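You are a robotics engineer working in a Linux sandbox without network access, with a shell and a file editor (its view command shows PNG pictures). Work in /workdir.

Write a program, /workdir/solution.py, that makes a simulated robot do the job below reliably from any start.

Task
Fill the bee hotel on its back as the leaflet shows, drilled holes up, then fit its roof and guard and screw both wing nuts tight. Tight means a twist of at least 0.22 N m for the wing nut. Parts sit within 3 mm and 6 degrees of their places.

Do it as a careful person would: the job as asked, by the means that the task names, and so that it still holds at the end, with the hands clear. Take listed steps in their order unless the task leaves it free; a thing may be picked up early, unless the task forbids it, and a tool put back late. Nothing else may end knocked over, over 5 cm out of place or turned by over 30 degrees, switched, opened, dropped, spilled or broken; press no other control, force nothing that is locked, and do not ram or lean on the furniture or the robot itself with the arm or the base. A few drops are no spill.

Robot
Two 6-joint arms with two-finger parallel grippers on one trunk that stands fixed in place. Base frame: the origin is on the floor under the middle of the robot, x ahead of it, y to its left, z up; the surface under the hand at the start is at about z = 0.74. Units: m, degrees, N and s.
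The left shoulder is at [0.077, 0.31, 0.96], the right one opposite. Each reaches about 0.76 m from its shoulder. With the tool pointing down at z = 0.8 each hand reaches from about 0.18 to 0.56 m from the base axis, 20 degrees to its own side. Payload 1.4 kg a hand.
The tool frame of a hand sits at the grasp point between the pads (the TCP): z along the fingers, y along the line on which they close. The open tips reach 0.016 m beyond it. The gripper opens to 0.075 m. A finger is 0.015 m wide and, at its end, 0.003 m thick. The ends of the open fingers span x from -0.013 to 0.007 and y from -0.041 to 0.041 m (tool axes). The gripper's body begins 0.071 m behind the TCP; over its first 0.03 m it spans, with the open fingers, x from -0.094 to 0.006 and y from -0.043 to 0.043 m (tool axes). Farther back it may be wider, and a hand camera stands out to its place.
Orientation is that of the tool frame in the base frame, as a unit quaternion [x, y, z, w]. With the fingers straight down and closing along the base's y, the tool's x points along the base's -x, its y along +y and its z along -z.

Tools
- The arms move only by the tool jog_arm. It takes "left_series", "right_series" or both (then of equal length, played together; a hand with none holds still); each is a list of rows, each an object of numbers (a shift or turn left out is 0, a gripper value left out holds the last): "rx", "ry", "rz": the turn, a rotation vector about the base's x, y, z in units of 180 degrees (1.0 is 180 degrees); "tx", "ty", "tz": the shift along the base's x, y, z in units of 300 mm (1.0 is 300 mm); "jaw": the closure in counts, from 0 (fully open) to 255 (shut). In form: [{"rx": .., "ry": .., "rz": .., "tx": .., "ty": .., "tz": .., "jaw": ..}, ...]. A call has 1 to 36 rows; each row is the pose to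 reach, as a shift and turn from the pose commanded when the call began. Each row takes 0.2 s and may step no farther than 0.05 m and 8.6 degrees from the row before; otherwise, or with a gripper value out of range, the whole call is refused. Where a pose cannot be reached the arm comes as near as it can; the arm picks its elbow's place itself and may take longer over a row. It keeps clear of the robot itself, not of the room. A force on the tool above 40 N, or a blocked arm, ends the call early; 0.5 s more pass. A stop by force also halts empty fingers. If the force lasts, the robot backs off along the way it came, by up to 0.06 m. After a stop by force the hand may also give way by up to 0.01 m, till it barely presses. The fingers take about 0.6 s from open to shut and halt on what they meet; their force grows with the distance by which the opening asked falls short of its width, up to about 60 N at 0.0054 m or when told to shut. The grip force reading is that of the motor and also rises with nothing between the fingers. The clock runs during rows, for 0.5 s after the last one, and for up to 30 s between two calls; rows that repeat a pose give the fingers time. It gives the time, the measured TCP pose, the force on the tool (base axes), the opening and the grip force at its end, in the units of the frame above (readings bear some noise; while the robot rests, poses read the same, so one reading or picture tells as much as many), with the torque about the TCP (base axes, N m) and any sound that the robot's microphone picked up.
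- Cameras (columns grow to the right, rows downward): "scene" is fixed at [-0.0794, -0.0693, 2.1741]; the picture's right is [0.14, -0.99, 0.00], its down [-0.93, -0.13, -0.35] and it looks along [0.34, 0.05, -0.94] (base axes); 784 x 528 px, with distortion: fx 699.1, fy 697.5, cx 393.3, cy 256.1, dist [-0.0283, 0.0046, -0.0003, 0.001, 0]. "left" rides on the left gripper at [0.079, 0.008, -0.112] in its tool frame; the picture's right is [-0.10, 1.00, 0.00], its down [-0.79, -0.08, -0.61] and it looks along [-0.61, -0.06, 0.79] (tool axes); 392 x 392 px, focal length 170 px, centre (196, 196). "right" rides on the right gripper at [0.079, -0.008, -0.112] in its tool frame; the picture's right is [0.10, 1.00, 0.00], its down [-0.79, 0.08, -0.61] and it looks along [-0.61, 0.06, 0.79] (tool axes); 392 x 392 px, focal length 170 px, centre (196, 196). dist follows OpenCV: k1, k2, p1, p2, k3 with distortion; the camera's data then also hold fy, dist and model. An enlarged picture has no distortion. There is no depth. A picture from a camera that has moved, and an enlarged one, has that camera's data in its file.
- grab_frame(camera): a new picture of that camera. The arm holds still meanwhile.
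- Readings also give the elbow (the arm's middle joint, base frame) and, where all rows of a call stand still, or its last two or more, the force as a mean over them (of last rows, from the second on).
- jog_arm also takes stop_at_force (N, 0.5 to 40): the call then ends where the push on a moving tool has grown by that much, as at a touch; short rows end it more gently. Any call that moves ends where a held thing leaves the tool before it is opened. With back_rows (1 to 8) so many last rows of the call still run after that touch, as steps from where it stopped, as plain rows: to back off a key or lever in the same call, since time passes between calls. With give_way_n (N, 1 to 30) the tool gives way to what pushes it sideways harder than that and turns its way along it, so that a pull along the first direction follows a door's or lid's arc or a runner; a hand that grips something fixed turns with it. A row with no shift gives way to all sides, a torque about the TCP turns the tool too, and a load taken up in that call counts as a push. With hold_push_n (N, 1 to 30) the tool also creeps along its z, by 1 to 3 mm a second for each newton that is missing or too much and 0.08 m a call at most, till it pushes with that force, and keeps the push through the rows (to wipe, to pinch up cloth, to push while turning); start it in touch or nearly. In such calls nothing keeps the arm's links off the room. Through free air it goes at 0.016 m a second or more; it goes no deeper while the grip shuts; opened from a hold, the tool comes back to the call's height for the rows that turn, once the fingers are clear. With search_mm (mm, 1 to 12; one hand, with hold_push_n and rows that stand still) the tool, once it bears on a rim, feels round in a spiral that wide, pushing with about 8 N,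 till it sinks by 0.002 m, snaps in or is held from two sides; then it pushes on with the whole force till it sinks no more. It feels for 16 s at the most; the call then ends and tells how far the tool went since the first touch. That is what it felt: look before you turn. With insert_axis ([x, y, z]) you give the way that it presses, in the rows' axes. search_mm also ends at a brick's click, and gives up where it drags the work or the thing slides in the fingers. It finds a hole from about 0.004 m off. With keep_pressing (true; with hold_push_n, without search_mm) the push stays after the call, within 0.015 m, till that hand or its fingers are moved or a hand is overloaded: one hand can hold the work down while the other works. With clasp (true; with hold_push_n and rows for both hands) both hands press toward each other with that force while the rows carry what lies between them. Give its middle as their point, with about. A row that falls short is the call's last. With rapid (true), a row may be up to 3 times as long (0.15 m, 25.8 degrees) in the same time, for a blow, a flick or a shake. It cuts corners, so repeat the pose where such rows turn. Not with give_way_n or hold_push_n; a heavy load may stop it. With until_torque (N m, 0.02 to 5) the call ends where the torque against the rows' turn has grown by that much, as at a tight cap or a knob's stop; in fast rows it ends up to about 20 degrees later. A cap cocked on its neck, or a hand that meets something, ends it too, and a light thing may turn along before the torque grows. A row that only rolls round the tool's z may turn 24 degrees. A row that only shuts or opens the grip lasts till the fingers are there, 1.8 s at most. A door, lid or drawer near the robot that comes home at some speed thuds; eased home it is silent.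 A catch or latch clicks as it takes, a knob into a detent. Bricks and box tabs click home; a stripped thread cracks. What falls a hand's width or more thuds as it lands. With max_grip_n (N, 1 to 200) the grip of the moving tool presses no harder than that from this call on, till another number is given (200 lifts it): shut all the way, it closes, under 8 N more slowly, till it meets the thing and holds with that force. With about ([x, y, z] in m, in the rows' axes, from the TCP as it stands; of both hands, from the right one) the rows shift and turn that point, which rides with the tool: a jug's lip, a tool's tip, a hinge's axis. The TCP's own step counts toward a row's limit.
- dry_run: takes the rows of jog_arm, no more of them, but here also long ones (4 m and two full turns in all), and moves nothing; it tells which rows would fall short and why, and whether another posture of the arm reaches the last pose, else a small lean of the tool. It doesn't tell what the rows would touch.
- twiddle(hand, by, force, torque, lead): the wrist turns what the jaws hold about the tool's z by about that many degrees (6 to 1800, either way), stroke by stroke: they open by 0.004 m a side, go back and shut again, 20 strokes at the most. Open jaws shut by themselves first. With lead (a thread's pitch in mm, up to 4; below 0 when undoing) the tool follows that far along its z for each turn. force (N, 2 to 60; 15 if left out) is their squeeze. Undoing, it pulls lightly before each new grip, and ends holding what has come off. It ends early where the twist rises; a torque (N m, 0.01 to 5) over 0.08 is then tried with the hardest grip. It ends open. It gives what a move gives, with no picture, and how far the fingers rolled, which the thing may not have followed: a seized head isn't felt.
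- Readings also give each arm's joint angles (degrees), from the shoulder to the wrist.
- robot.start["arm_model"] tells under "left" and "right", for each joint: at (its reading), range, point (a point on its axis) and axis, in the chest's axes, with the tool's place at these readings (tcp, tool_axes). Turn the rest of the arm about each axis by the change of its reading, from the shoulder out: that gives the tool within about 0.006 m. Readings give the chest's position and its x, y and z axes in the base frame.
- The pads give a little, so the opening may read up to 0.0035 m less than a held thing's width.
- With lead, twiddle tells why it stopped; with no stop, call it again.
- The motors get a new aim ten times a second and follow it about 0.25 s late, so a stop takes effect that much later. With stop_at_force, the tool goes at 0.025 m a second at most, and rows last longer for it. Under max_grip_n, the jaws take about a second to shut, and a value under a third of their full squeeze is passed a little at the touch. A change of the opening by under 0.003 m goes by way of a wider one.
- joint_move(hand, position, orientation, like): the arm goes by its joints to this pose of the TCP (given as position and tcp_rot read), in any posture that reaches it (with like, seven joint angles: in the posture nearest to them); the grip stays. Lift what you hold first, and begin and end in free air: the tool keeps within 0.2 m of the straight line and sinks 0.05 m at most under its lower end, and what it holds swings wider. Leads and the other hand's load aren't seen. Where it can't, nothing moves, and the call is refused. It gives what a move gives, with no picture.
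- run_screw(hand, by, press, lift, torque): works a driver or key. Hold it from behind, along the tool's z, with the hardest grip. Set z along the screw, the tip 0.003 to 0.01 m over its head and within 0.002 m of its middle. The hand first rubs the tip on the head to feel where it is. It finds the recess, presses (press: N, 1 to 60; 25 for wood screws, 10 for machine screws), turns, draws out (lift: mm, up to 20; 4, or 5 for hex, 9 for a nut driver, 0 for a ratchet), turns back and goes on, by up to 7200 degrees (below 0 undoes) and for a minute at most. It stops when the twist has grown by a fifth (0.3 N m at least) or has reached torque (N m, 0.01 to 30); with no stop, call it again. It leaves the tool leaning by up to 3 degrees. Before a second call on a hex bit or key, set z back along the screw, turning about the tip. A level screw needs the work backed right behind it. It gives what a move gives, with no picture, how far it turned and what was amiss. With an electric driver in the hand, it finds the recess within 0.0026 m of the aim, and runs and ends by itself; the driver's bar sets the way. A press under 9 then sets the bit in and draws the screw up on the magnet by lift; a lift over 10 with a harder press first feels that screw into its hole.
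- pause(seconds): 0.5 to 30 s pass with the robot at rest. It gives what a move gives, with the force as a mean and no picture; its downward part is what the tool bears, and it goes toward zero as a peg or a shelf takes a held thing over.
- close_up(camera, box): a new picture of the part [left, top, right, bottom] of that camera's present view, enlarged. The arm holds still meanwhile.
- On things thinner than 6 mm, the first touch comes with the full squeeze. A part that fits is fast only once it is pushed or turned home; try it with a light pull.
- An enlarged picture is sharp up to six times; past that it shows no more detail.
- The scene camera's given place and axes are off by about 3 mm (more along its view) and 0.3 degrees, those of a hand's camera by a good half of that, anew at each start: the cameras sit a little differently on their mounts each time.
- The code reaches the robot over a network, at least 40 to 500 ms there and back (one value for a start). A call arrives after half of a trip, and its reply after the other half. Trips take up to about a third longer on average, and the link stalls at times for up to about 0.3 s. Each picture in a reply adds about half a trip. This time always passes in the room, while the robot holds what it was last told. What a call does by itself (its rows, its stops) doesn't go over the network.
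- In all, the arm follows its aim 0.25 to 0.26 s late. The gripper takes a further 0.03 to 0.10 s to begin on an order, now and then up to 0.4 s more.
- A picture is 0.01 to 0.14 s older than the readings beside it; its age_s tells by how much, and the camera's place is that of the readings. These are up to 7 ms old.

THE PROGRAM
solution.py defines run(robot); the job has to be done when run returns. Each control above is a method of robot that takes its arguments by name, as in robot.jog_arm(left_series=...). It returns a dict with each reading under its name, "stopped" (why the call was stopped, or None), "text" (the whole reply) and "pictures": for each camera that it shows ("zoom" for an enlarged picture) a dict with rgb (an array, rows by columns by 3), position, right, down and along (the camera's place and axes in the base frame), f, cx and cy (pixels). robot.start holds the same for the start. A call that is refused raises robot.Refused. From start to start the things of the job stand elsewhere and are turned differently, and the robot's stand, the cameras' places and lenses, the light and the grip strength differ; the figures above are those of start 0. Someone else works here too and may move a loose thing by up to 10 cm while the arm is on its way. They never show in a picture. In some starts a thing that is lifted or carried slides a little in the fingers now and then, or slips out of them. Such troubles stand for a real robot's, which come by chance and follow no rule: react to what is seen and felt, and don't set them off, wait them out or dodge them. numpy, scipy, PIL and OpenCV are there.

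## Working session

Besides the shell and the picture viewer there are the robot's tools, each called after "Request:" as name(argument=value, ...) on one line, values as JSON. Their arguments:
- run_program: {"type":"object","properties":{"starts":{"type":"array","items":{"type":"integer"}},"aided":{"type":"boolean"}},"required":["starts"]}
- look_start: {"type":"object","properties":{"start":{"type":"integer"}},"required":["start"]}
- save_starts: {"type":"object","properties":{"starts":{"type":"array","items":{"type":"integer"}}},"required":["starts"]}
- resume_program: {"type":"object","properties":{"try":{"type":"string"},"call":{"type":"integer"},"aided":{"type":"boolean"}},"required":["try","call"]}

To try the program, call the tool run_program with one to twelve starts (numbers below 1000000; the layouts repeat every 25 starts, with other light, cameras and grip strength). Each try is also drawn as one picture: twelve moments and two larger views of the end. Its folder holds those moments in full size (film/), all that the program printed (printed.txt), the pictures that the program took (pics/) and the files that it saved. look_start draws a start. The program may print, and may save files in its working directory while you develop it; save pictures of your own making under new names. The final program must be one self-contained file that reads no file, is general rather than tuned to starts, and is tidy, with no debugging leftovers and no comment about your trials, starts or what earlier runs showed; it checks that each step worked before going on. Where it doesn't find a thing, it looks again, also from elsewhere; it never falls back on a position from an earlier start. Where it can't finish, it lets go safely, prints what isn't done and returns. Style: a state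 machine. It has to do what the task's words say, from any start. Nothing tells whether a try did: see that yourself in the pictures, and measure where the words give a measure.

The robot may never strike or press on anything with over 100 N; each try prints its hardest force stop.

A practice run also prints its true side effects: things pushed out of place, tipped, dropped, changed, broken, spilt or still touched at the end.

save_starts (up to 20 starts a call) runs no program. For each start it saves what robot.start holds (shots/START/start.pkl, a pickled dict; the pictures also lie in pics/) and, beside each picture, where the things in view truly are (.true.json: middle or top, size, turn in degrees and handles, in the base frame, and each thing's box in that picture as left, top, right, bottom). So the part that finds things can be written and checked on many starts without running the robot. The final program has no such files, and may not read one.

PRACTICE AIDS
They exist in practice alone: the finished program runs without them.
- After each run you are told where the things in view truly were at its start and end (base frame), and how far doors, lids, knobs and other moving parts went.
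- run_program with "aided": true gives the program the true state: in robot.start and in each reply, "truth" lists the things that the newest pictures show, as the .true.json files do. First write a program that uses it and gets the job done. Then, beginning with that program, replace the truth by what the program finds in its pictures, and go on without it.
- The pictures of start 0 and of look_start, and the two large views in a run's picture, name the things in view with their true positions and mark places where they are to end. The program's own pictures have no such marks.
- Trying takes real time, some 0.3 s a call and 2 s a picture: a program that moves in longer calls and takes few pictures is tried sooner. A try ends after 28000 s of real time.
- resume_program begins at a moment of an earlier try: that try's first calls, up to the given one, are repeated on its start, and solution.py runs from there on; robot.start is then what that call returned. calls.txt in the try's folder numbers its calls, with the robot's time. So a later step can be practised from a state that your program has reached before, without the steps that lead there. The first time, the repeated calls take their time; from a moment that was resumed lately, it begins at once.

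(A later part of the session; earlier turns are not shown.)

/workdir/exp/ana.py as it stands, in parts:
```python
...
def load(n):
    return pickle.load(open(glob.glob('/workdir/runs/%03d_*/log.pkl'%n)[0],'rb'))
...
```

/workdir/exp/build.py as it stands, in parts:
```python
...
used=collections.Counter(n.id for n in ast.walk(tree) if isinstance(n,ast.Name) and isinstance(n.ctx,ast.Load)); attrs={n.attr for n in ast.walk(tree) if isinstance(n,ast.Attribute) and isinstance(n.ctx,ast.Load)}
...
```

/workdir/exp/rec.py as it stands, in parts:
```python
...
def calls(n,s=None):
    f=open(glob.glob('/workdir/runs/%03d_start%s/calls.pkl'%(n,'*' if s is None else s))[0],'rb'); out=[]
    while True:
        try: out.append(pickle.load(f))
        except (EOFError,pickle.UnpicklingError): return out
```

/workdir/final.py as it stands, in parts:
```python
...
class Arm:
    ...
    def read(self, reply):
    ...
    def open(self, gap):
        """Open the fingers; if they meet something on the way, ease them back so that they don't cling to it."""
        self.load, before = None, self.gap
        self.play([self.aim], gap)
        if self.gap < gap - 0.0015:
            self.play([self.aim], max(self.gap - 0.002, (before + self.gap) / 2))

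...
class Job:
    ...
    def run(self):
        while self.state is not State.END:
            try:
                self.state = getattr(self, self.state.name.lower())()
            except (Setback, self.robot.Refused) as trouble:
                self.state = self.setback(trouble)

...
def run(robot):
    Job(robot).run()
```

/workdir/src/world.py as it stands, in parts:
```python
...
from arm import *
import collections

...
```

```bash
cd /workdir; cat exp/replay.py | head -30; cat exp/t85.py | head -30; cat exp/t84.py | head -30; cat solution.py; head -c 1500 runs/038_start305/calls.txt; python -m pyflakes final.py 2>&1 | head
```

```text
from devrun import *
import devrun
from ana import sheet
np.set_printoptions(precision=1,suppress=True,linewidth=200)
class Replay:
    class Refused(Exception): pass
    def __init__(s,name,n):
        f=open('/workdir/runs/%s/calls.pkl'%name,'rb'); s.C=[]
        while True:
            try: s.C.append(pickle.load(f))
            except Exception: break
        s.start=s.C[0][2]; s.C=[c for c in s.C if c[0]!='note']; s.base=min(int(x[:4]) for x in os.listdir('/workdir/runs/%s/st'%name)); s.n=n
    def __getattr__(s,name):
        def call(**kw):
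            c=s.C[s.n-s.base]; s.n+=1
            assert c[0]==name,(name,c[0],s.n); return c[2]
        return call
def state(name,n):
    G.robot=Replay(name,n); G.job=load_state(name,n); upgrade(G.job); G.log=sys.stdout; G.pics=False; return G.job
def seek(j,n):
    """bring the arms' readings to just before call n (1-based)"""
    R=G.robot
    for k in range(R.n,n-1):
        c=R.C[k-R.base]
        if 'left_position' in c[2]:
            for a in j.crew.arms:
                if c[0]!='jog_arm' or a.side+'_series' in c[1]: lg,G.log=G.log,None; a.read(c[2]); G.log=lg
    R.n=n-1
from t74 import *
def show_plan(j,things=None):
    j.state=State.INSPECT; t=j.plan(things)
    if t is not None:
        a=t.arm; print('      q',a.joints(t.T),'low %.1f'%(1000*(lowest(t.T,a.spheres(t.gap))-t.thing.bottom)),'grip',t.thing.kind.grips.index(t.grip),'cost %.1f'%t.grip.cost,'rel q',a.joints(t.release.T@t.grip.T))
        try: h=j.handler.hover(a,t.T,t.thing,t.gap); print('      hover q',a.joints(h),(h-t.T)[:3,3]*1000)
        except Setback as e: print('      hover',e)
    return t
if __name__=='__main__':
    j=state('034_start136',435); print('cane'); show_plan(j)
    j=state('034_start128',min(int(l.split()[1]) for l in open('/workdir/runs/034_start128/log.txt') if l.startswith('CHOOSE') and '#15' in l)); print('roof'); show_plan(j)
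    print(np.array([blindness(j.crew.arms[1],g.T) for g in ROOF.grips]).reshape(-1,9))
    j=state('034_start129',762); print('nuts 129')
    for n in j.world.loose(NUT): j.world.forget(n)
    def at(R,mid): return pose(R,vec(*mid)-R@NUT.shape.middle)
    for R,mid in ((turn(Z,86)@turn(Y,46),(0.5435,-0.1015,0.7508)),(turn(Z,0)@ON_A_WING[0],(0.4448,-0.4237,0.7455))):
        n=Thing(NUT,at(R,mid)); j.world.things.append(n); print(desc(n)); show_plan(j,[n])
    j=state('034_start160',916); print('nuts 160',j.world.in_hand,j.crew.active.load)
    for n in j.world.loose(NUT): j.world.forget(n)
    for R,mid in ((turn(Z,-169+90)@ON_BOTH_WINGS,(0.2849,-0.3457,0.7442)),(turn(Z,169+90)@ON_A_WING[1],(0.4072,-0.4795,0.7454))):
        n=Thing(NUT,at(R,mid)); j.world.things.append(n); print(desc(n)); show_plan(j,[n])
from t74 import *
for name in sys.argv[1:]:
    j,views=dataset(name); G.log=open('/dev/null','w'); t=time.time(); detect(j,views)
    print(name,'%.0fs'%(time.time()-t),{k.name:n for k,n in j.world.missing(j.wanted()).items()},' '.join('%s q%.2f'%(x.kind.name,x.quality) for x in j.world.loose(ROOF)+j.world.loose(GUARD)))
    for n in j.world.loose(NUT): print('     ',desc(n),flush=True)
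    G.lock and G.lock.close(); G.lock=None
import sys; sys.path[:0]=['/workdir/exp']
from devrun import *
def run(robot): main(robot, stop=lambda j:clock()>3800)
1 1.0 s joint_move
2 2.8 s joint_move
3 7.6 s jog_arm
4 7.6 s grab_frame
5 12.3 s jog_arm
6 12.3 s close_up
7 17.9 s jog_arm
8 17.9 s close_up
9 22.5 s jog_arm
10 22.5 s close_up
11 26.3 s jog_arm
12 26.3 s close_up
13 30.9 s jog_arm
14 30.9 s close_up
15 36.6 s jog_arm
16 36.6 s close_up
17 41.7 s jog_arm
18 46.5 s jog_arm
19 46.5 s grab_frame
20 51.0 s jog_arm
21 51.0 s close_up
22 56.8 s jog_arm
23 56.9 s close_up
24 61.4 s jog_arm
25 61.5 s close_up
26 65.3 s jog_arm
27 65.3 s close_up
28 70.0 s jog_arm
29 70.0 s close_up
30 75.9 s jog_arm
31 75.9 s close_up
32 82.9 s jog_arm
33 82.9 s close_up
34 83.0 s close_up
35 83.1 s close_up
36 86.3 s jog_arm
37 86.3 s close_up
38 86.4 s close_up
39 86.5 s close_up
40 89.7 s jog_arm
41 89.7 s close_up
42 89.8 s close_up
43 89.9 s close_up
44 92.9 s jog_arm
45 92.9 s close_up
46 93.0 s close_up
47 93.1 s close_up
48 96.1 s jog_arm
49 96.1 s close_up
50 96.2 s close_up
51 96.3 s close_up
52 99.5 s jog_arm
53 99.5 s close_up
54 99.6 s close_up
55 99.7 s close_up
56 102.8 s jog_arm
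57 102.9 s close_up
58 103.0 s close_up
59 103.0 s close_up
60 106.0 s jog_arm
61 106.1 s close_up
62 106.1 s close_up
63 106.2 s close_up
64 109.4 s jog_arm
65 109.5 s close_up
66 109.5 s close_up
67 109.6 s close_up
68 112.8 s jog_arm
69 112.9 s close_up
70 112.9 s close_up
71 113.0 s close_up
72 116.2 s jog_arm
73 116.2 s close_up
74 116.3 s close_up
75 116.4 s close_up
76 120.6 s jog_arm
77 123.4 s jog_arm
78 123.4 s close_up
79 123.5 s close_up
80 123.6
python3.13: No module named pyflakes
```

```bash
cd /workdir; cat > exp/same.py <<'EOF'
import os; os.environ['OMP_NUM_THREADS']='1'; os.environ['OPENBLAS_NUM_THREADS']='1'
import sys,pickle,time,importlib.util,hashlib,json
import numpy as np, cv2; cv2.setNumThreads(1)
path,name,limit=sys.argv[1],sys.argv[2],float(sys.argv[3])
spec=importlib.util.spec_from_file_location('sol',path); m=importlib.util.module_from_spec(spec); spec.loader.exec_module(m)
class Stop(BaseException): pass
class R:
    class Refused(Exception): pass
    def __init__(s):
        s.f=open('/workdir/runs/%s/calls.pkl'%name,'rb'); s.start=pickle.load(s.f)[2]; s.n=0; s.t=time.time()
    def __getattr__(s,what):
        def call(**kw):
            c=pickle.load(s.f)
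            while c[0]=='note': c=pickle.load(s.f)
            s.n+=1
            v=np.array([x for k in sorted(kw) if isinstance(kw[k],list) for r in kw[k] for x in (r.values() if isinstance(r,dict) else [r])],float)
            print(s.n,what,len(v),'%.4f'%np.abs(v).sum(),flush=True)
            if c[0]!=what or time.time()-s.t>limit: raise Stop()
            return c[2]
        return call
try: m.run(R())
except Stop: print('stop')
EOF
(python exp/same.py /tmp/before.py 038_start303 110 > /tmp/a.txt 2>&1 &  python exp/same.py final.py 038_start303 110 > /tmp/b.txt 2>&1; wait); wc -l /tmp/a.txt /tmp/b.txt; diff /tmp/a.txt /tmp/b.txt | head -20; tail -3 /tmp/b.txt
```

```text
  850 /tmp/a.txt
  877 /tmp/b.txt
 1727 total
850c850,877
< stop
---
> Traceback (most recent call last):
>   File "/workdir/exp/same.py", line 21, in <module>
>     try: m.run(R())
>          ~~~~~^^^^^
>   File "/workdir/final.py", line 3030, in run
>     Job(robot).run()
>     ~~~~~~~~~~~~~~^^
>   File "/workdir/final.py", line 2822, in run
>     self.state = getattr(self, self.state.name.lower())()
>                  ~~~~~~~~~~~~~~~~~~~~~~~~~~~~~~~~~~~~~~^^
>   File "/workdir/final.py", line 2937, in inspect
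>     elif not self.scout.inspect(self.transfer.arm, self.thing):
>              ~~~~~~~~~~~~~~~~~~^^^^^^^^^^^^^^^^^^^^^^^^^^^^^^^
>   File "/workdir/final.py", line 2343, in inspect
>     finder = self.pictures(arm, thing, 2, 2 * thing.shape.radius + 0.05, axis if abs(axis[2]) < 0.5 else None)
>   File "/workdir/final.py", line 2332, in pictures
>     self.crew.go(arm, q, STILL)
    with contextlib.suppress(self.robot.Refused):
         ^^^^^^^^^^
NameError: name 'contextlib' is not defined. Did you forget to import 'contextlib'?
```

```bash
cd /workdir; sed -i 's/^import collections$/import collections\nimport contextlib/' src/head.txt; cat >> exp/build.py <<'EOF'
import symtable,builtins
top=symtable.symtable(out,'final','exec'); defined={s.get_name() for s in top.get_symbols() if s.is_assigned() or s.is_imported()}|set(dir(builtins))
def walk(t):
    yield from (s.get_name() for s in t.get_symbols() if s.is_global() and s.is_referenced())
    for c in t.get_children(): yield from walk(c)
print('undefined:',sorted(set(walk(top))-defined),'unused imports:',[s.get_name() for s in top.get_symbols() if s.is_imported() and not used[s.get_name()]])
EOF
python exp/build.py; grep -h "^import\|^from" src/*.py | sort | uniq -c; tail -3 /tmp/a.txt; sed -n 846,850p /tmp/b.txt; cp -r src src_039; df -h /workdir | tail -1
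```

```text
twice: []
unused: [] []
lines 3031 long 0
undefined: ['self'] unused imports: []
      2 from arm import *
      1 from calib import *
      1 from cam import *
      1 from find import *
      1 from fit import *
      2 from geom import *
      1 from handle import *
      1 from kin import *
      1 from kinds import *
      2 from plan import *
      1 from planner import *
      1 from scipy.spatial import ConvexHull
      1 from scout import *
      1 from shape import *
      1 from things import *
      1 from world import *
      1 import collections
      1 import contextlib
      1 import cv2
      1 import enum
      1 import functools
      1 import math
      1 import numpy as np
848 close_up 4 780.2084
849 close_up 4 709.2281
stop
846 jog_arm 36 0.7581
847 jog_arm 18 0.0000
848 close_up 4 780.2084
849 close_up 4 709.2281
Traceback (most recent call last):
/dev/vda        252G   29G   53G  35% /
```

```bash
cd /workdir; cat > /tmp/u.py <<'EOF'
import symtable
top=symtable.symtable(open('final.py').read(),'final','exec')
def walk(t):
    for s in t.get_symbols():
        if s.is_global() and s.is_referenced() and s.get_name()=='self': print(t.get_name(),t.get_lineno())
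    for c in t.get_children(): walk(c)
walk(top)
EOF
python /tmp/u.py; grep -n -B1 -A2 "def top(" final.py
```

```text
top 346
345-    @property
346:    def top(self):
347-        return self.corners[:, 2].max()
348-
```

Request:
run_program(starts=[400,406,408,409,412,414,416,418,419,421,422,423])

```text
start 400: the program ran to its end; ended at 2140 s after 1052 calls; force stops 0; side effects: none; picture: runs/039_start400/film.png
truly, at the start (base frame, m): hotel case middle [0.501, -0.04, 0.787], turned 89.0 degrees; long divider middle [0.603, 0.289, 0.777], turned -90.0 degrees; short divider middle [0.548, 0.289, 0.777], turned -90.0 degrees; bamboo cane middle [0.505, 0.112, 0.777], turned 65.0 degrees; bamboo cane middle [0.37, 0.192, 0.777], turned 174.0 degrees; bamboo cane middle [0.409, 0.056, 0.748], turned -180.0 degrees; bamboo cane middle [0.383, 0.272, 0.777], turned 92.0 degrees; bamboo cane middle [0.311, 0.429, 0.769], turned 45.0 degrees; bamboo cane middle [0.412, 0.136, 0.777], turned 176.0 degrees; nesting tube middle [0.507, 0.26, 0.777], turned -23.0 degrees; nesting tube middle [0.336, 0.338, 0.777], turned 165.0 degrees; nesting tube middle [0.352, 0.491, 0.769], turned -104.0 degrees; nesting tube middle [0.342, -0.076, 0.769], turned 135.0 degrees; drilled block middle [0.471, 0.166, 0.777], turned 64.0 degrees; drilled block middle [0.482, 0.467, 0.769], turned 15.0 degrees; birch log middle [0.724, 0.253, 0.769], turned 136.0 degrees
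truly, at the end (base frame, m): hotel case middle [0.359, -0.082, 0.787], turned -180.0 degrees; long divider middle [0.359, -0.078, 0.781], turned 0.0 degrees; short divider middle [0.359, -0.077, 0.781], turned 90.0 degrees; bamboo cane middle [0.418, -0.06, 0.781], turned 52.0 degrees; bamboo cane middle [0.374, -0.059, 0.781], turned 161.0 degrees; bamboo cane middle [0.417, -0.032, 0.781], turned -114.0 degrees; bamboo cane middle [0.396, -0.032, 0.781], turned 3.0 degrees; bamboo cane middle [0.374, -0.032, 0.781], turned -106.0 degrees; nesting tube middle [0.339, -0.095, 0.781], turned -50.0 degrees; nesting tube middle [0.339, -0.122, 0.781], turned 109.0 degrees; nesting tube middle [0.307, -0.095, 0.781], turned -149.0 degrees; nesting tube middle [0.307, -0.121, 0.781], turned 135.0 degrees; drilled block middle [0.339, -0.045, 0.781], turned 0.0 degrees; drilled block middle [0.306, -0.046, 0.781], turned 180.0 degrees; birch log middle [0.394, -0.107, 0.781], turned 75.0 degrees; gable roof middle [0.36, -0.184, 0.783], turned -180.0 degrees
The bee hotel is filled, and its roof, guard and nuts are on.

start 406: the program ran to its end; ended at 2322 s after 1040 calls; force stops 0; side effects: none; picture: runs/039_start406/film.png
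truly, at the start (base frame, m): hotel case middle [0.475, -0.055, 0.787], turned -90.0 degrees; long divider middle [0.605, 0.29, 0.777], turned -90.0 degrees; short divider middle [0.55, 0.29, 0.777], turned -90.0 degrees; bamboo cane middle [0.327, 0.014, 0.769], turned 163.0 degrees; bamboo cane middle [0.383, 0.324, 0.777], turned -36.0 degrees; bamboo cane middle [0.521, 0.373, 0.777], turned -90.0 degrees; bamboo cane middle [0.498, 0.151, 0.777], turned -45.0 degrees; bamboo cane middle [0.594, -0.147, 0.769], turned -105.0 degrees; bamboo cane middle [0.292, -0.092, 0.769], turned 88.0 degrees; nesting tube middle [0.33, 0.3, 0.777], turned 74.0 degrees; nesting tube middle [0.356, -0.03, 0.769], turned -3.0 degrees; nesting tube middle [0.427, 0.418, 0.769], turned 55.0 degrees; nesting tube middle [0.316, 0.429, 0.769], turned -25.0 degrees; drilled block middle [0.611, 0.063, 0.773], turned 139.0 degrees; drilled block middle [0.531, 0.096, 0.777], turned 88.0 degrees; birch log middle [0.778, 0.269, 0.769], turned -134.0 degrees
truly, at the end (base frame, m): hotel case middle [0.388, -0.036, 0.787], turned 120.0 degrees; long divider middle [0.391, -0.035, 0.781], turned -60.0 degrees; short divider middle [0.392, -0.035, 0.781], turned -150.0 degrees; bamboo cane middle [0.415, -0.039, 0.781], turned 54.0 degrees; bamboo cane middle [0.449, -0.044, 0.781], turned 177.0 degrees; bamboo cane middle [0.436, -0.075, 0.781], turned -151.0 degrees; bamboo cane middle [0.438, -0.025, 0.781], turned -52.0 degrees; bamboo cane middle [0.46, -0.062, 0.781], turned -96.0 degrees; bamboo cane middle [0.424, -0.057, 0.781], turned 97.0 degrees; nesting tube middle [0.343, -0.039, 0.781], turned 88.0 degrees; nesting tube middle [0.327, -0.011, 0.781], turned -78.0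 degrees; nesting tube middle [0.35, 0.003, 0.781], turned 39.0 degrees; nesting tube middle [0.366, -0.025, 0.781], turned -56.0 degrees; drilled block middle [0.392, 0.028, 0.781], turned -60.0 degrees; drilled block middle [0.408, -0.002, 0.781], turned 120.0 degrees; birch log middle [0.384, -0.081, 0.781], turned -90.0 degrees
The bee hotel is filled, and its roof, guard and nuts are on.

start 408: the program ran to its end; ended at 2231 s after 993 calls; force stops 0; side effects: none; picture: runs/039_start408/film.png
truly, at the start (base frame, m): hotel case middle [0.493, 0.079, 0.787], turned -91.0 degrees; long divider middle [0.655, 0.39, 0.777], turned -90.0 degrees; short divider middle [0.6, 0.39, 0.777], turned -90.0 degrees; bamboo cane middle [0.44, 0.194, 0.777], turned -167.0 degrees; bamboo cane middle [0.474, 0.484, 0.777], turned -7.0 degrees; bamboo cane middle [0.524, 0.42, 0.777], turned 20.0 degrees; bamboo cane middle [0.459, 0.234, 0.777], turned -138.0 degrees; bamboo cane middle [0.332, 0.352, 0.769], turned -17.0 degrees; bamboo cane middle [0.38, -0.011, 0.769], turned -149.0 degrees; nesting tube middle [0.58, 0.197, 0.777], turned 89.0 degrees; nesting tube middle [0.727, 0.362, 0.769], turned -121.0 degrees; nesting tube middle [0.374, 0.133, 0.769], turned -16.0 degrees; nesting tube middle [0.331, 0.266, 0.769], turned 67.0 degrees; drilled block middle [0.519, 0.253, 0.777], turned 44.0 degrees; drilled block middle [0.539, 0.563, 0.769], turned -110.0 degrees; birch log middle [0.686, 0.015, 0.769], turned -22.0 degrees
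truly, at the end (base frame, m): hotel case middle [0.424, 0.06, 0.787], turned 90.0 degrees; long divider middle [0.428, 0.06, 0.781], turned -90.0 degrees; short divider middle [0.428, 0.06, 0.781], turned 0.0 degrees; bamboo cane middle [0.473, 0.003, 0.781], turned 7.0 degrees; bamboo cane middle [0.445, 0.024, 0.781], turned -35.0 degrees; bamboo cane middle [0.473, 0.045, 0.781], turned 5.0 degrees; bamboo cane middle [0.445, 0.045, 0.781], turned -84.0 degrees; bamboo cane middle [0.473, 0.023, 0.781], turned -31.0 degrees; bamboo cane middle [0.446, 0.002, 0.781], turned -81.0 degrees; nesting tube middle [0.411, 0.112, 0.781], turned 29.0 degrees; nesting tube middle [0.411, 0.08, 0.781], turned -105.0 degrees; nesting tube middle [0.384, 0.113, 0.781], turned 44.0 degrees; nesting tube middle [0.384, 0.081, 0.781], turned 52.0 degrees; drilled block middle [0.459, 0.08, 0.781], turned 90.0 degrees; drilled block middle [0.459, 0.114, 0.781], turned -90.0 degrees; birch log middle [0.399, 0.023, 0.781], turned -22.0 degrees
The bee hotel is filled, and its roof, guard and nuts are on.

start 409: the program ran to its end; ended at 1874 s after 964 calls; force stops 0; side effects: none; picture: runs/039_start409/film.png
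truly, at the start (base frame, m): hotel case middle [0.447, -0.059, 0.787], turned 15.0 degrees; long divider middle [0.605, 0.29, 0.777], turned -90.0 degrees; short divider middle [0.55, 0.29, 0.777], turned -90.0 degrees; bamboo cane middle [0.281, 0.073, 0.769], turned -159.0 degrees; bamboo cane middle [0.283, 0.355, 0.769], turned -113.0 degrees; bamboo cane middle [0.581, -0.001, 0.769], turned -141.0 degrees; bamboo cane middle [0.507, 0.223, 0.777], turned 53.0 degrees; bamboo cane middle [0.316, -0.148, 0.769], turned -141.0 degrees; bamboo cane middle [0.623, -0.156, 0.769], turned -171.0 degrees; nesting tube middle [0.3, 0.401, 0.769], turned 129.0 degrees; nesting tube middle [0.384, 0.316, 0.777], turned -75.0 degrees; nesting tube middle [0.281, 0.259, 0.769], turned 144.0 degrees; nesting tube middle [0.313, 0.019, 0.769], turned -120.0 degrees; drilled block middle [0.37, 0.449, 0.769], turned 135.0 degrees; drilled block middle [0.726, 0.239, 0.769], turned 96.0 degrees; birch log middle [0.497, 0.079, 0.775], turned 97.0 degrees
truly, at the end (base frame, m): hotel case middle [0.404, -0.058, 0.787], turned 120.0 degrees; long divider middle [0.407, -0.056, 0.781], turned -60.0 degrees; short divider middle [0.408, -0.056, 0.781], turned 30.0 degrees; bamboo cane middle [0.441, -0.079, 0.781], turned 172.0 degrees; bamboo cane middle [0.454, -0.047, 0.781], turned -25.0 degrees; bamboo cane middle [0.476, -0.084, 0.781], turned -152.0 degrees; bamboo cane middle [0.43, -0.061, 0.781], turned 38.0 degrees; bamboo cane middle [0.465, -0.065, 0.781], turned -140.0 degrees; bamboo cane middle [0.452, -0.098, 0.781], turned -157.0 degrees; nesting tube middle [0.359, -0.06, 0.781], turned 85.0 degrees; nesting tube middle [0.367, -0.019, 0.781], turned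 -120.0 degrees; nesting tube middle [0.383, -0.046, 0.781], turned 144.0 degrees; nesting tube middle [0.344, -0.033, 0.781], turned -150.0 degrees; drilled block middle [0.424, -0.024, 0.781], turned -60.0 degrees; drilled block middle [0.408, 0.005, 0.781], turned -60.0 degrees; birch log middle [0.399, -0.103, 0.781], turned 139.0 degrees
The bee hotel is filled, and its roof, guard and nuts are on.

start 412: the program ran to its end; ended at 2360 s after 1020 calls; force stops 0; side effects: none; picture: runs/039_start412/film.png
truly, at the start (base frame, m): hotel case middle [0.481, -0.078, 0.787], turned 80.0 degrees; long divider middle [0.605, 0.24, 0.777], turned -90.0 degrees; short divider middle [0.55, 0.24, 0.777], turned -90.0 degrees; bamboo cane middle [0.457, 0.304, 0.777], turned 154.0 degrees; bamboo cane middle [0.405, 0.219, 0.777], turned 117.0 degrees; bamboo cane middle [0.472, 0.129, 0.777], turned 22.0 degrees; bamboo cane middle [0.529, 0.373, 0.769], turned 32.0 degrees; bamboo cane middle [0.447, 0.074, 0.777], turned -55.0 degrees; bamboo cane middle [0.417, -0.208, 0.769], turned 14.0 degrees; nesting tube middle [0.391, 0.079, 0.777], turned -98.0 degrees; nesting tube middle [0.311, 0.404, 0.769], turned 42.0 degrees; nesting tube middle [0.387, 0.411, 0.769], turned 176.0 degrees; nesting tube middle [0.619, -0.208, 0.769], turned -158.0 degrees; drilled block middle [0.699, 0.155, 0.769], turned -69.0 degrees; drilled block middle [0.594, 0.1, 0.777], turned -131.0 degrees; birch log middle [0.32, -0.184, 0.769], turned 104.0 degrees
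truly, at the end (base frame, m): hotel case middle [0.369, -0.053, 0.787], turned 91.0 degrees; long divider middle [0.374, -0.053, 0.781], turned -89.0 degrees; short divider middle [0.374, -0.054, 0.781], turned -179.0 degrees; bamboo cane middle [0.418, -0.067, 0.781], turned 88.0 degrees; bamboo cane middle [0.42, -0.111, 0.781], turned -6.0 degrees; bamboo cane middle [0.392, -0.111, 0.781], turned -1.0 degrees; bamboo cane middle [0.419, -0.089, 0.781], turned 159.0 degrees; bamboo cane middle [0.391, -0.089, 0.781], turned 1.0 degrees; nesting tube middle [0.33, -0.034, 0.781], turned -156.0 degrees; nesting tube middle [0.356, -0.033, 0.781], turned -100.0 degrees; drilled block middle [0.405, 0.001, 0.781], turned -90.0 degrees; drilled block middle [0.405, -0.033, 0.781], turned -89.0 degrees; birch log middle [0.345, -0.089, 0.781], turned 151.0 degrees; gable roof middle [0.267, -0.056, 0.783], turned 91.0 degrees; mesh guard middle [0.374, -0.052, 0.824], turned -89.0 degrees; wing nut middle [0.372, 0.025, 0.83], turned -66.0 degrees
carry: the long divider did not go in
pick: the short divider can't be approached
pick: the fingers missed the guard
pick: the fingers missed the guard
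The bee hotel is filled, and its roof, guard and nuts are on.

start 414: the program ran to its end; ended at 2485 s after 1171 calls; force stops 0; side effects: none; picture: runs/039_start414/film.png
truly, at the start (base frame, m): hotel case middle [0.475, -0.055, 0.787], turned -90.0 degrees; long divider middle [0.605, 0.29, 0.777], turned -90.0 degrees; short divider middle [0.55, 0.29, 0.777], turned -90.0 degrees; bamboo cane middle [0.369, 0.123, 0.777], turned 64.0 degrees; bamboo cane middle [0.438, 0.061, 0.748], turned -178.0 degrees; bamboo cane middle [0.474, 0.065, 0.769], turned 86.0 degrees; bamboo cane middle [0.279, 0.202, 0.769], turned 98.0 degrees; bamboo cane middle [0.298, 0.379, 0.769], turned 122.0 degrees; bamboo cane middle [0.362, -0.018, 0.769], turned 29.0 degrees; nesting tube middle [0.531, 0.075, 0.769], turned 28.0 degrees; nesting tube middle [0.359, 0.029, 0.769], turned 150.0 degrees; nesting tube middle [0.507, 0.361, 0.777], turned 19.0 degrees; nesting tube middle [0.588, 0.022, 0.769], turned 13.0 degrees; drilled block middle [0.522, 0.133, 0.777], turned -106.0 degrees; drilled block middle [0.396, 0.4, 0.775], turned -167.0 degrees; birch log middle [0.384, 0.199, 0.777], turned 76.0 degrees
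truly, at the end (base frame, m): hotel case middle [0.363, -0.071, 0.787], turned 0.0 degrees; long divider middle [0.363, -0.075, 0.781], turned 0.0 degrees; short divider middle [0.363, -0.075, 0.781], turned -90.0 degrees; bamboo cane middle [0.327, -0.093, 0.781], turned 6.0 degrees; bamboo cane middle [0.305, -0.119, 0.781], turned 173.0 degrees; bamboo cane middle [0.306, -0.093, 0.781], turned 98.0 degrees; bamboo cane middle [0.348, -0.12, 0.781], turned 149.0 degrees; bamboo cane middle [0.348, -0.093, 0.781], turned 171.0 degrees; bamboo cane middle [0.327, -0.12, 0.781], turned 23.0 degrees; nesting tube middle [0.384, -0.031, 0.781], turned 14.0 degrees; nesting tube middle [0.384, -0.058, 0.781], turned 82.0 degrees; nesting tube middle [0.416, -0.031, 0.781], turned -4.0 degrees; nesting tube middle [0.416, -0.059, 0.781], turned 13.0 degrees; drilled block middle [0.382, -0.106, 0.781], turned 179.0 degrees; drilled block middle [0.417, -0.106, 0.781], turned 0.0 degrees; birch log middle [0.327, -0.045, 0.781], turned 62.0 degrees
carry: the case left the fingers
carry: the birch log left the fingers
The bee hotel is filled, and its roof, guard and nuts are on.

start 416: the program ran to its end; ended at 1937 s after 978 calls; force stops 0; side effects: none; picture: runs/039_start416/film.png
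truly, at the start (base frame, m): hotel case middle [0.471, -0.151, 0.787], turned -117.0 degrees; long divider middle [0.555, 0.19, 0.777], turned -90.0 degrees; short divider middle [0.5, 0.19, 0.777], turned -90.0 degrees; bamboo cane middle [0.358, 0.367, 0.769], turned -43.0 degrees; bamboo cane middle [0.65, 0.149, 0.769], turned 6.0 degrees; bamboo cane middle [0.539, 0.025, 0.777], turned -170.0 degrees; bamboo cane middle [0.234, 0.262, 0.769], turned 105.0 degrees; bamboo cane middle [0.383, 0.108, 0.777], turned 68.0 degrees; bamboo cane middle [0.27, 0.029, 0.777], turned -124.0 degrees; nesting tube middle [0.406, 0.016, 0.777], turned -85.0 degrees; nesting tube middle [0.444, 0.165, 0.777], turned -93.0 degrees; nesting tube middle [0.454, 0.034, 0.777], turned -167.0 degrees; nesting tube middle [0.271, -0.088, 0.769], turned -168.0 degrees; drilled block middle [0.266, 0.347, 0.769], turned -92.0 degrees; drilled block middle [0.416, 0.319, 0.773], turned -34.0 degrees; birch log middle [0.603, 0.123, 0.774], turned 88.0 degrees
truly, at the end (base frame, m): hotel case middle [0.324, -0.103, 0.787], turned 180.0 degrees; long divider middle [0.324, -0.099, 0.781], turned 0.0 degrees; short divider middle [0.324, -0.099, 0.781], turned -90.0 degrees; bamboo cane middle [0.381, -0.054, 0.781], turned 33.0 degrees; bamboo cane middle [0.381, -0.081, 0.781], turned -156.0 degrees; bamboo cane middle [0.36, -0.054, 0.781], turned 13.0 degrees; bamboo cane middle [0.36, -0.082, 0.781], turned -95.0 degrees; nesting tube middle [0.302, -0.143, 0.781], turned -99.0 degrees; nesting tube middle [0.271, -0.116, 0.781], turned -106.0 degrees; nesting tube middle [0.304, -0.116, 0.781], turned 102.0 degrees; nesting tube middle [0.271, -0.143, 0.781], turned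 -167.0 degrees; drilled block middle [0.27, -0.067, 0.781], turned 180.0 degrees; drilled block middle [0.305, -0.069, 0.781], turned 180.0 degrees; birch log middle [0.363, -0.131, 0.781], turned -85.0 degrees; gable roof middle [0.324, -0.206, 0.783], turned 180.0 degrees; mesh guard middle [0.323, -0.099, 0.824], turned 180.0 degrees
pick: the bamboo cane left the fingers
The bee hotel is filled, and its roof, guard and nuts are on.

start 418: the program ran to its end; ended at 1922 s after 976 calls; force stops 0; side effects: none; picture: runs/039_start418/film.png
truly, at the start (base frame, m): hotel case middle [0.426, -0.055, 0.787], turned -90.0 degrees; long divider middle [0.555, 0.29, 0.777], turned -90.0 degrees; short divider middle [0.5, 0.29, 0.777], turned -90.0 degrees; bamboo cane middle [0.425, 0.369, 0.777], turned 144.0 degrees; bamboo cane middle [0.291, 0.413, 0.769], turned -135.0 degrees; bamboo cane middle [0.418, 0.063, 0.769], turned 116.0 degrees; bamboo cane middle [0.382, 0.437, 0.769], turned 71.0 degrees; bamboo cane middle [0.583, 0.241, 0.777], turned 154.0 degrees; bamboo cane middle [0.534, 0.0, 0.769], turned -135.0 degrees; nesting tube middle [0.74, 0.273, 0.769], turned -148.0 degrees; nesting tube middle [0.301, 0.023, 0.769], turned 43.0 degrees; nesting tube middle [0.309, 0.275, 0.777], turned -68.0 degrees; nesting tube middle [0.629, 0.325, 0.769], turned 175.0 degrees; drilled block middle [0.244, 0.361, 0.769], turned -170.0 degrees; drilled block middle [0.282, 0.478, 0.769], turned -179.0 degrees; birch log middle [0.498, 0.153, 0.777], turned 45.0 degrees
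truly, at the end (base frame, m): hotel case middle [0.312, -0.09, 0.787], turned -90.0 degrees; long divider middle [0.308, -0.09, 0.781], turned -90.0 degrees; short divider middle [0.308, -0.09, 0.781], turned -180.0 degrees; bamboo cane middle [0.29, -0.054, 0.781], turned -39.0 degrees; bamboo cane middle [0.263, -0.076, 0.781], turned 158.0 degrees; bamboo cane middle [0.263, -0.054, 0.781], turned 147.0 degrees; bamboo cane middle [0.29, -0.075, 0.781], turned 40.0 degrees; bamboo cane middle [0.29, -0.034, 0.781], turned 98.0 degrees; bamboo cane middle [0.264, -0.033, 0.781], turned -76.0 degrees; nesting tube middle [0.326, -0.111, 0.781], turned -119.0 degrees; nesting tube middle [0.352, -0.143, 0.781], turned 15.0 degrees; nesting tube middle [0.352, -0.111, 0.781], turned -8.0 degrees; nesting tube middle [0.326, -0.142, 0.781], turned 115.0 degrees; drilled block middle [0.277, -0.144, 0.781], turned 90.0 degrees; drilled block middle [0.277, -0.111, 0.781], turned 90.0 degrees; birch log middle [0.339, -0.054, 0.781], turned 29.0 degrees
The bee hotel is filled, and its roof, guard and nuts are on.

start 419: the program ran to its end; ended at 2477 s after 1106 calls; force stops 0; side effects: none; picture: runs/039_start419/film.png
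truly, at the start (base frame, m): hotel case middle [0.46, 0.051, 0.787], turned -8.0 degrees; long divider middle [0.555, 0.39, 0.777], turned -90.0 degrees; short divider middle [0.5, 0.39, 0.777], turned -90.0 degrees; bamboo cane middle [0.39, 0.4, 0.777], turned -92.0 degrees; bamboo cane middle [0.436, 0.18, 0.769], turned -60.0 degrees; bamboo cane middle [0.285, 0.547, 0.769], turned -126.0 degrees; bamboo cane middle [0.477, 0.176, 0.769], turned -41.0 degrees; bamboo cane middle [0.456, 0.544, 0.769], turned -86.0 degrees; bamboo cane middle [0.269, 0.226, 0.777], turned -33.0 degrees; nesting tube middle [0.234, 0.427, 0.769], turned 121.0 degrees; nesting tube middle [0.251, 0.031, 0.769], turned -84.0 degrees; nesting tube middle [0.632, 0.444, 0.751], turned 93.0 degrees; nesting tube middle [0.357, 0.154, 0.751], turned -6.0 degrees; drilled block middle [0.654, 0.322, 0.769], turned 136.0 degrees; birch log middle [0.272, 0.335, 0.777], turned -51.0 degrees; gable roof middle [0.553, -0.285, 0.791], turned 90.0 degrees
truly, at the end (base frame, m): hotel case middle [0.383, 0.04, 0.787], turned 87.0 degrees; long divider middle [0.387, 0.04, 0.781], turned 87.0 degrees; short divider middle [0.387, 0.039, 0.781], turned 177.0 degrees; bamboo cane middle [0.43, 0.001, 0.781], turned -115.0 degrees; bamboo cane middle [0.402, -0.019, 0.781], turned -77.0 degrees; bamboo cane middle [0.403, 0.003, 0.781], turned -172.0 degrees; bamboo cane middle [0.431, 0.023, 0.781], turned -39.0 degrees; bamboo cane middle [0.403, 0.024, 0.781], turned -114.0 degrees; bamboo cane middle [0.429, -0.02, 0.781], turned -159.0 degrees; nesting tube middle [0.373, 0.093, 0.781], turned 72.0 degrees; nesting tube middle [0.344, 0.063, 0.781], turned -87.0 degrees; nesting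 tube middle [0.37, 0.062, 0.781], turned -161.0 degrees; nesting tube middle [0.345, 0.095, 0.781], turned -58.0 degrees; drilled block middle [0.422, 0.091, 0.781], turned 86.0 degrees; drilled block middle [0.418, 0.057, 0.781], turned -94.0 degrees; birch log middle [0.355, 0.004, 0.781], turned -86.0 degrees
carry: the drilled block did not go in
The bee hotel is filled, and its roof, guard and nuts are on.

start 421: the program ran to its end; ended at 1986 s after 985 calls; force stops 0; side effects: none; picture: runs/039_start421/film.png
truly, at the start (base frame, m): hotel case middle [0.475, -0.055, 0.787], turned -90.0 degrees; long divider middle [0.605, 0.29, 0.777], turned -90.0 degrees; short divider middle [0.55, 0.29, 0.777], turned -90.0 degrees; bamboo cane middle [0.475, 0.476, 0.769], turned -133.0 degrees; bamboo cane middle [0.645, 0.327, 0.769], turned 158.0 degrees; bamboo cane middle [0.39, 0.339, 0.777], turned 39.0 degrees; bamboo cane middle [0.64, 0.053, 0.769], turned 61.0 degrees; bamboo cane middle [0.345, -0.133, 0.769], turned 126.0 degrees; bamboo cane middle [0.492, 0.131, 0.777], turned 26.0 degrees; nesting tube middle [0.286, 0.179, 0.769], turned 149.0 degrees; nesting tube middle [0.521, 0.387, 0.777], turned 109.0 degrees; nesting tube middle [0.362, -0.067, 0.769], turned 50.0 degrees; nesting tube middle [0.314, 0.02, 0.769], turned -24.0 degrees; drilled block middle [0.3, 0.438, 0.769], turned 5.0 degrees; drilled block middle [0.357, 0.486, 0.769], turned -5.0 degrees; birch log middle [0.447, 0.271, 0.777], turned -74.0 degrees
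truly, at the end (base frame, m): hotel case middle [0.389, -0.032, 0.787], turned 120.0 degrees; long divider middle [0.393, -0.03, 0.781], turned 120.0 degrees; short divider middle [0.393, -0.03, 0.781], turned -150.0 degrees; bamboo cane middle [0.437, -0.071, 0.781], turned 98.0 degrees; bamboo cane middle [0.44, -0.021, 0.781], turned 143.0 degrees; bamboo cane middle [0.416, -0.034, 0.781], turned -35.0 degrees; nesting tube middle [0.328, -0.006, 0.781], turned 134.0 degrees; nesting tube middle [0.368, -0.021, 0.781], turned 82.0 degrees; nesting tube middle [0.345, -0.034, 0.781], turned 5.0 degrees; nesting tube middle [0.351, 0.007, 0.781], turned -22.0 degrees; drilled block middle [0.393, 0.033, 0.781], turned -60.0 degrees; drilled block middle [0.41, 0.002, 0.781], turned -60.0 degrees; birch log middle [0.384, -0.076, 0.781], turned -15.0 degrees; gable roof middle [0.301, -0.084, 0.783], turned 120.0 degrees; mesh guard middle [0.393, -0.029, 0.824], turned -59.0 degrees; wing nut middle [0.354, 0.038, 0.83], turned -66.0 degrees
pick: the fingers missed the bamboo cane
The bee hotel is filled, and its roof, guard and nuts are on.

start 422: the program ran to its end; ended at 2082 s after 942 calls; force stops 0; side effects: none; picture: runs/039_start422/film.png
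truly, at the start (base frame, m): hotel case middle [0.444, -0.017, 0.787], turned 6.0 degrees; long divider middle [0.555, 0.34, 0.777], turned -90.0 degrees; short divider middle [0.5, 0.34, 0.777], turned -90.0 degrees; bamboo cane middle [0.414, 0.493, 0.769], turned -155.0 degrees; bamboo cane middle [0.55, 0.47, 0.748], turned -9.0 degrees; bamboo cane middle [0.463, 0.16, 0.777], turned 42.0 degrees; bamboo cane middle [0.288, -0.052, 0.769], turned 8.0 degrees; bamboo cane middle [0.352, 0.398, 0.777], turned 63.0 degrees; bamboo cane middle [0.276, -0.101, 0.769], turned -100.0 degrees; nesting tube middle [0.352, 0.513, 0.769], turned 73.0 degrees; nesting tube middle [0.359, 0.174, 0.777], turned -68.0 degrees; nesting tube middle [0.275, 0.03, 0.769], turned 2.0 degrees; nesting tube middle [0.559, 0.142, 0.777], turned -16.0 degrees; drilled block middle [0.62, 0.334, 0.769], turned -88.0 degrees; drilled block middle [0.24, 0.181, 0.773], turned -55.0 degrees; birch log middle [0.437, 0.255, 0.777], turned -90.0 degrees
truly, at the end (base frame, m): hotel case middle [0.397, 0.018, 0.787], turned 89.0 degrees; long divider middle [0.402, 0.018, 0.781], turned -91.0 degrees; short divider middle [0.402, 0.018, 0.781], turned 179.0 degrees; bamboo cane middle [0.446, 0.002, 0.781], turned -115.0 degrees; bamboo cane middle [0.445, -0.04, 0.781], turned 111.0 degrees; bamboo cane middle [0.417, -0.04, 0.781], turned 38.0 degrees; bamboo cane middle [0.446, -0.019, 0.781], turned -79.0 degrees; bamboo cane middle [0.419, 0.002, 0.781], turned 33.0 degrees; bamboo cane middle [0.418, -0.019, 0.781], turned -174.0 degrees; nesting tube middle [0.357, 0.071, 0.781], turned 43.0 degrees; nesting tube middle [0.357, 0.039, 0.781], turned -38.0 degrees; nesting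 tube middle [0.385, 0.071, 0.781], turned 16.0 degrees; nesting tube middle [0.385, 0.039, 0.781], turned -33.0 degrees; drilled block middle [0.432, 0.037, 0.781], turned -91.0 degrees; drilled block middle [0.433, 0.071, 0.781], turned -91.0 degrees; birch log middle [0.37, -0.019, 0.781], turned -106.0 degrees
The bee hotel is filled, and its roof, guard and nuts are on.

start 423: the program ran to its end; ended at 2245 s after 1020 calls; force stops 0; side effects: none; picture: runs/039_start423/film.png
truly, at the start (base frame, m): hotel case middle [0.399, -0.115, 0.787], turned -176.0 degrees; long divider middle [0.555, 0.24, 0.777], turned -90.0 degrees; short divider middle [0.5, 0.24, 0.777], turned -90.0 degrees; bamboo cane middle [0.483, 0.418, 0.769], turned 47.0 degrees; bamboo cane middle [0.722, 0.191, 0.769], turned 159.0 degrees; bamboo cane middle [0.267, 0.094, 0.777], turned 92.0 degrees; bamboo cane middle [0.254, -0.092, 0.769], turned -112.0 degrees; bamboo cane middle [0.277, -0.018, 0.769], turned 127.0 degrees; bamboo cane middle [0.25, 0.159, 0.769], turned -22.0 degrees; nesting tube middle [0.574, 0.061, 0.777], turned -67.0 degrees; nesting tube middle [0.538, 0.124, 0.777], turned 70.0 degrees; nesting tube middle [0.455, -0.001, 0.751], turned -2.0 degrees; nesting tube middle [0.647, 0.178, 0.769], turned -64.0 degrees; drilled block middle [0.421, 0.324, 0.777], turned 104.0 degrees; drilled block middle [0.331, 0.363, 0.773], turned 1.0 degrees; birch log middle [0.376, 0.051, 0.777], turned 128.0 degrees
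truly, at the end (base frame, m): hotel case middle [0.358, -0.109, 0.787], turned -121.0 degrees; long divider middle [0.355, -0.107, 0.781], turned -121.0 degrees; short divider middle [0.355, -0.107, 0.781], turned -31.0 degrees; bamboo cane middle [0.335, -0.053, 0.781], turned 2.0 degrees; bamboo cane middle [0.345, -0.034, 0.781], turned 126.0 degrees; bamboo cane middle [0.358, -0.067, 0.781], turned 173.0 degrees; bamboo cane middle [0.368, -0.049, 0.781], turned -110.0 degrees; bamboo cane middle [0.346, -0.085, 0.781], turned 93.0 degrees; bamboo cane middle [0.323, -0.071, 0.781], turned -24.0 degrees; nesting tube middle [0.365, -0.175, 0.781], turned -80.0 degrees; nesting tube middle [0.382, -0.147, 0.781], turned 55.0 degrees; nesting tube middle [0.358, -0.134, 0.781], turned 35.0 degrees; nesting tube middle [0.343, -0.161, 0.781], turned -110.0 degrees; drilled block middle [0.317, -0.107, 0.781], turned 60.0 degrees; drilled block middle [0.302, -0.139, 0.781], turned -120.0 degrees; birch log middle [0.399, -0.091, 0.781], turned 127.0 degrees
The bee hotel is filled, and its roof, guard and nuts are on.
```

```bash
cd /workdir; cat exp/ends.py exp/logoff.py; for s in 400 406 408 409 412 414 416 418 419 421 422 423; do echo == $s; grep "tighten\|SETBACK" runs/039_start$s/log.txt | cut -c1-200; done; python exp/logoff.py <<'EOF'
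400 -180 .359 -.078 .394 -.107
406 120 .391 -.035 .384 -.081
408 90 .428 .06 .399 .023
409 120 .407 -.056 .399 -.103
412 91 .374 -.053 .345 -.089
414 0 .363 -.075 .327 -.045
416 180 .324 -.099 .363 -.131
418 -90 .308 -.09 .339 -.054
419 87 .387 .04 .355 .004
421 120 .393 -.03 .384 -.076
422 89 .402 .018 .37 -.019
423 -121 .355 -.107 .399 -.091
EOF
python exp/ends.py 039 400 406 408 409 412 414
```

```text
import sys,glob,cv2,numpy as np
ims=[]
for s in sys.argv[2:]:
    f=sorted(glob.glob('/workdir/runs/%s_start%s/ov/*_hotel.jpg'%(sys.argv[1],s)))[-1]
    im=cv2.resize(cv2.imread(f),(250,250),interpolation=cv2.INTER_AREA); cv2.putText(im,s,(3,16),0,.6,(0,255,255),2); ims.append(im)
ims+=[0*ims[0]]*(-len(ims)%4)
cv2.imwrite('/workdir/v/a.png',np.vstack([np.hstack(ims[k:k+4]) for k in range(0,len(ims),4)]))
import sys,math
# yaw ox oy logx logy
for l in sys.stdin:
    s,yaw,ox,oy,x,y=l.split(); a=math.radians(float(yaw)); dx,dy=(float(x)-float(ox))*1e3,(float(y)-float(oy))*1e3
    u,v=dx*math.cos(a)+dy*math.sin(a)+36.5,-dx*math.sin(a)+dy*math.cos(a)-31; print(s,'%.1f %.1f  %.1f'%(u,v,math.hypot(u,v)))
== 400
    tighten 877 False q6 73 -> 103 0.24 0.26 0.31 0.34 0.36 0.40
    tighten 892 True q6 -61 -> -35 0.25 0.29 0.33 0.36 0.40 0.42 0.46
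    tighten 1031 True q6 -61 -> -23 0.21 0.22 0.26 0.31 0.32 0.35 0.41 0.42 0.45
== 406
    tighten 900 True q6 -19 -> -51 0.22 0.25 0.29 0.34 0.37 0.40 0.43
    tighten 1020 True q6 -77 -> -42 0.20 0.21 0.26 0.27 0.33 0.35 0.37 0.44
== 408
    tighten 848 True q6 17 -> -18 0.22 0.23 0.30 0.31 0.33 0.37 0.41 0.45
    tighten 973 True q6 -69 -> -31 0.21 0.22 0.28 0.31 0.32 0.36 0.39 0.45
== 409
    tighten 813 True q6 48 -> 5 0.16 0.20 0.25 0.27 0.29 0.34 0.35 0.39 0.45
    tighten 930 False q6 70 -> 101 0.21 0.28 0.32 0.33 0.33 0.38 0.40
    tighten 946 True q6 -67 -> -43 0.28 0.32 0.37 0.40 0.41 0.45
== 412
  SETBACK 186 Setback the long divider did not go in
  SETBACK 226 Setback the short divider can't be approached
  SETBACK 747 Setback the fingers missed the guard
  SETBACK 759 Setback the fingers missed the guard
    tighten 887 True q6 -11 -> -44 0.25 0.26 0.31 0.32 0.37 0.39 0.42
    tighten 1002 True q6 58 -> 85 0.23 0.26 0.29 0.36 0.36 0.43
== 414
  SETBACK 153 Slip the case left the fingers
  SETBACK 805 Slip the birch log left the fingers
    tighten 1021 False q6 61 -> 104 0.20 0.23 0.29 0.29 0.23 0.29 0.34 0.38 0.38
    tighten 1039 True q6 -64 -> -50 0.35 0.36 0.41 0.42
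    tighten 1150 True q6 38 -> 74 0.24 0.29 0.27 0.32 0.36 0.36 0.41 0.41 0.45
== 416
  SETBACK 389 Slip the bamboo cane left the fingers
    tighten 841 True q6 -70 -> -36 0.20 0.27 0.31 0.33 0.35 0.39 0.41 0.46
    tighten 958 True q6 47 -> 84 0.23 0.23 0.28 0.30 0.34 0.37 0.41 0.43
== 418
    tighten 832 True q6 53 -> 86 0.22 0.27 0.27 0.32 0.35 0.37 0.42 0.44
    tighten 944 False q6 77 -> 101 0.23 0.22 0.29 0.29 0.34
    tighten 958 True q6 -67 -> -41 0.29 0.31 0.34 0.40 0.39 0.46
== 419
  SETBACK 598 Setback the drilled block did not go in
    tighten 959 True q6 -30 -> -69 0.19 0.22 0.25 0.27 0.31 0.37 0.38 0.41 0.45
    tighten 1085 True q6 -72 -> -35 0.17 0.21 0.25 0.31 0.32 0.35 0.37 0.40 0.43
== 421
  SETBACK 411 Setback the fingers missed the bamboo cane
    tighten 845 True q6 -10 -> -46 0.20 0.22 0.27 0.29 0.31 0.36 0.41 0.43
    tighten 962 True q6 42 -> 95 0.20 0.27 0.30 0.33 0.35 0.37 0.41 0.30 0.33 0.36 0.43
== 422
    tighten 798 True q6 -64 -> -100 0.27 0.25 0.30 0.35 0.39 0.39 0.41 0.42
    tighten 922 True q6 -74 -> -39 0.21 0.26 0.30 0.34 0.36 0.38 0.41 0.45
== 423
    tighten 868 False q6 67 -> 101 0.19 0.23 0.24 0.27 0.36 0.35 0.39
    tighten 884 True q6 -62 -> -42 0.27 0.34 0.38 0.41 0.45
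    tighten 999 True q6 55 -> 96 0.19 0.21 0.24 0.31 0.31 0.37 0.38 0.41 0.42
400 1.5 -2.0  2.5
406 0.2 -1.9  1.9
408 -0.5 -2.0  2.1
409 -0.2 -0.6  0.6
412 1.0 -1.4  1.7
414 0.5 -1.0  1.1
416 -2.5 1.0  2.7
418 0.5 0.0  0.5
419 -1.1 -0.9  1.5
421 1.2 -0.2  1.2
422 -1.1 0.3  1.1
423 0.1 -1.5  1.5
```

```bash
cd /workdir; python exp/ends.py 039 400 406 408 409 412 414 416 418 419 421 422 423; ls runs/039_start400 runs/039_start400/film; ls runs/039_start400/*.json 2>/dev/null
```

```text
runs/039_start400:
calls.pkl
calls.txt
film
film.png
log.txt
ov
pics
printed.txt
solution.py
st

runs/039_start400/film:
00_0s.png
01_50s.png
02_112s.png
03_212s.png
04_334s.png
05_518s.png
06_724s.png
07_943s.png
08_1167s.png
09_1443s.png
10_1776s.png
11_2140s.png
```

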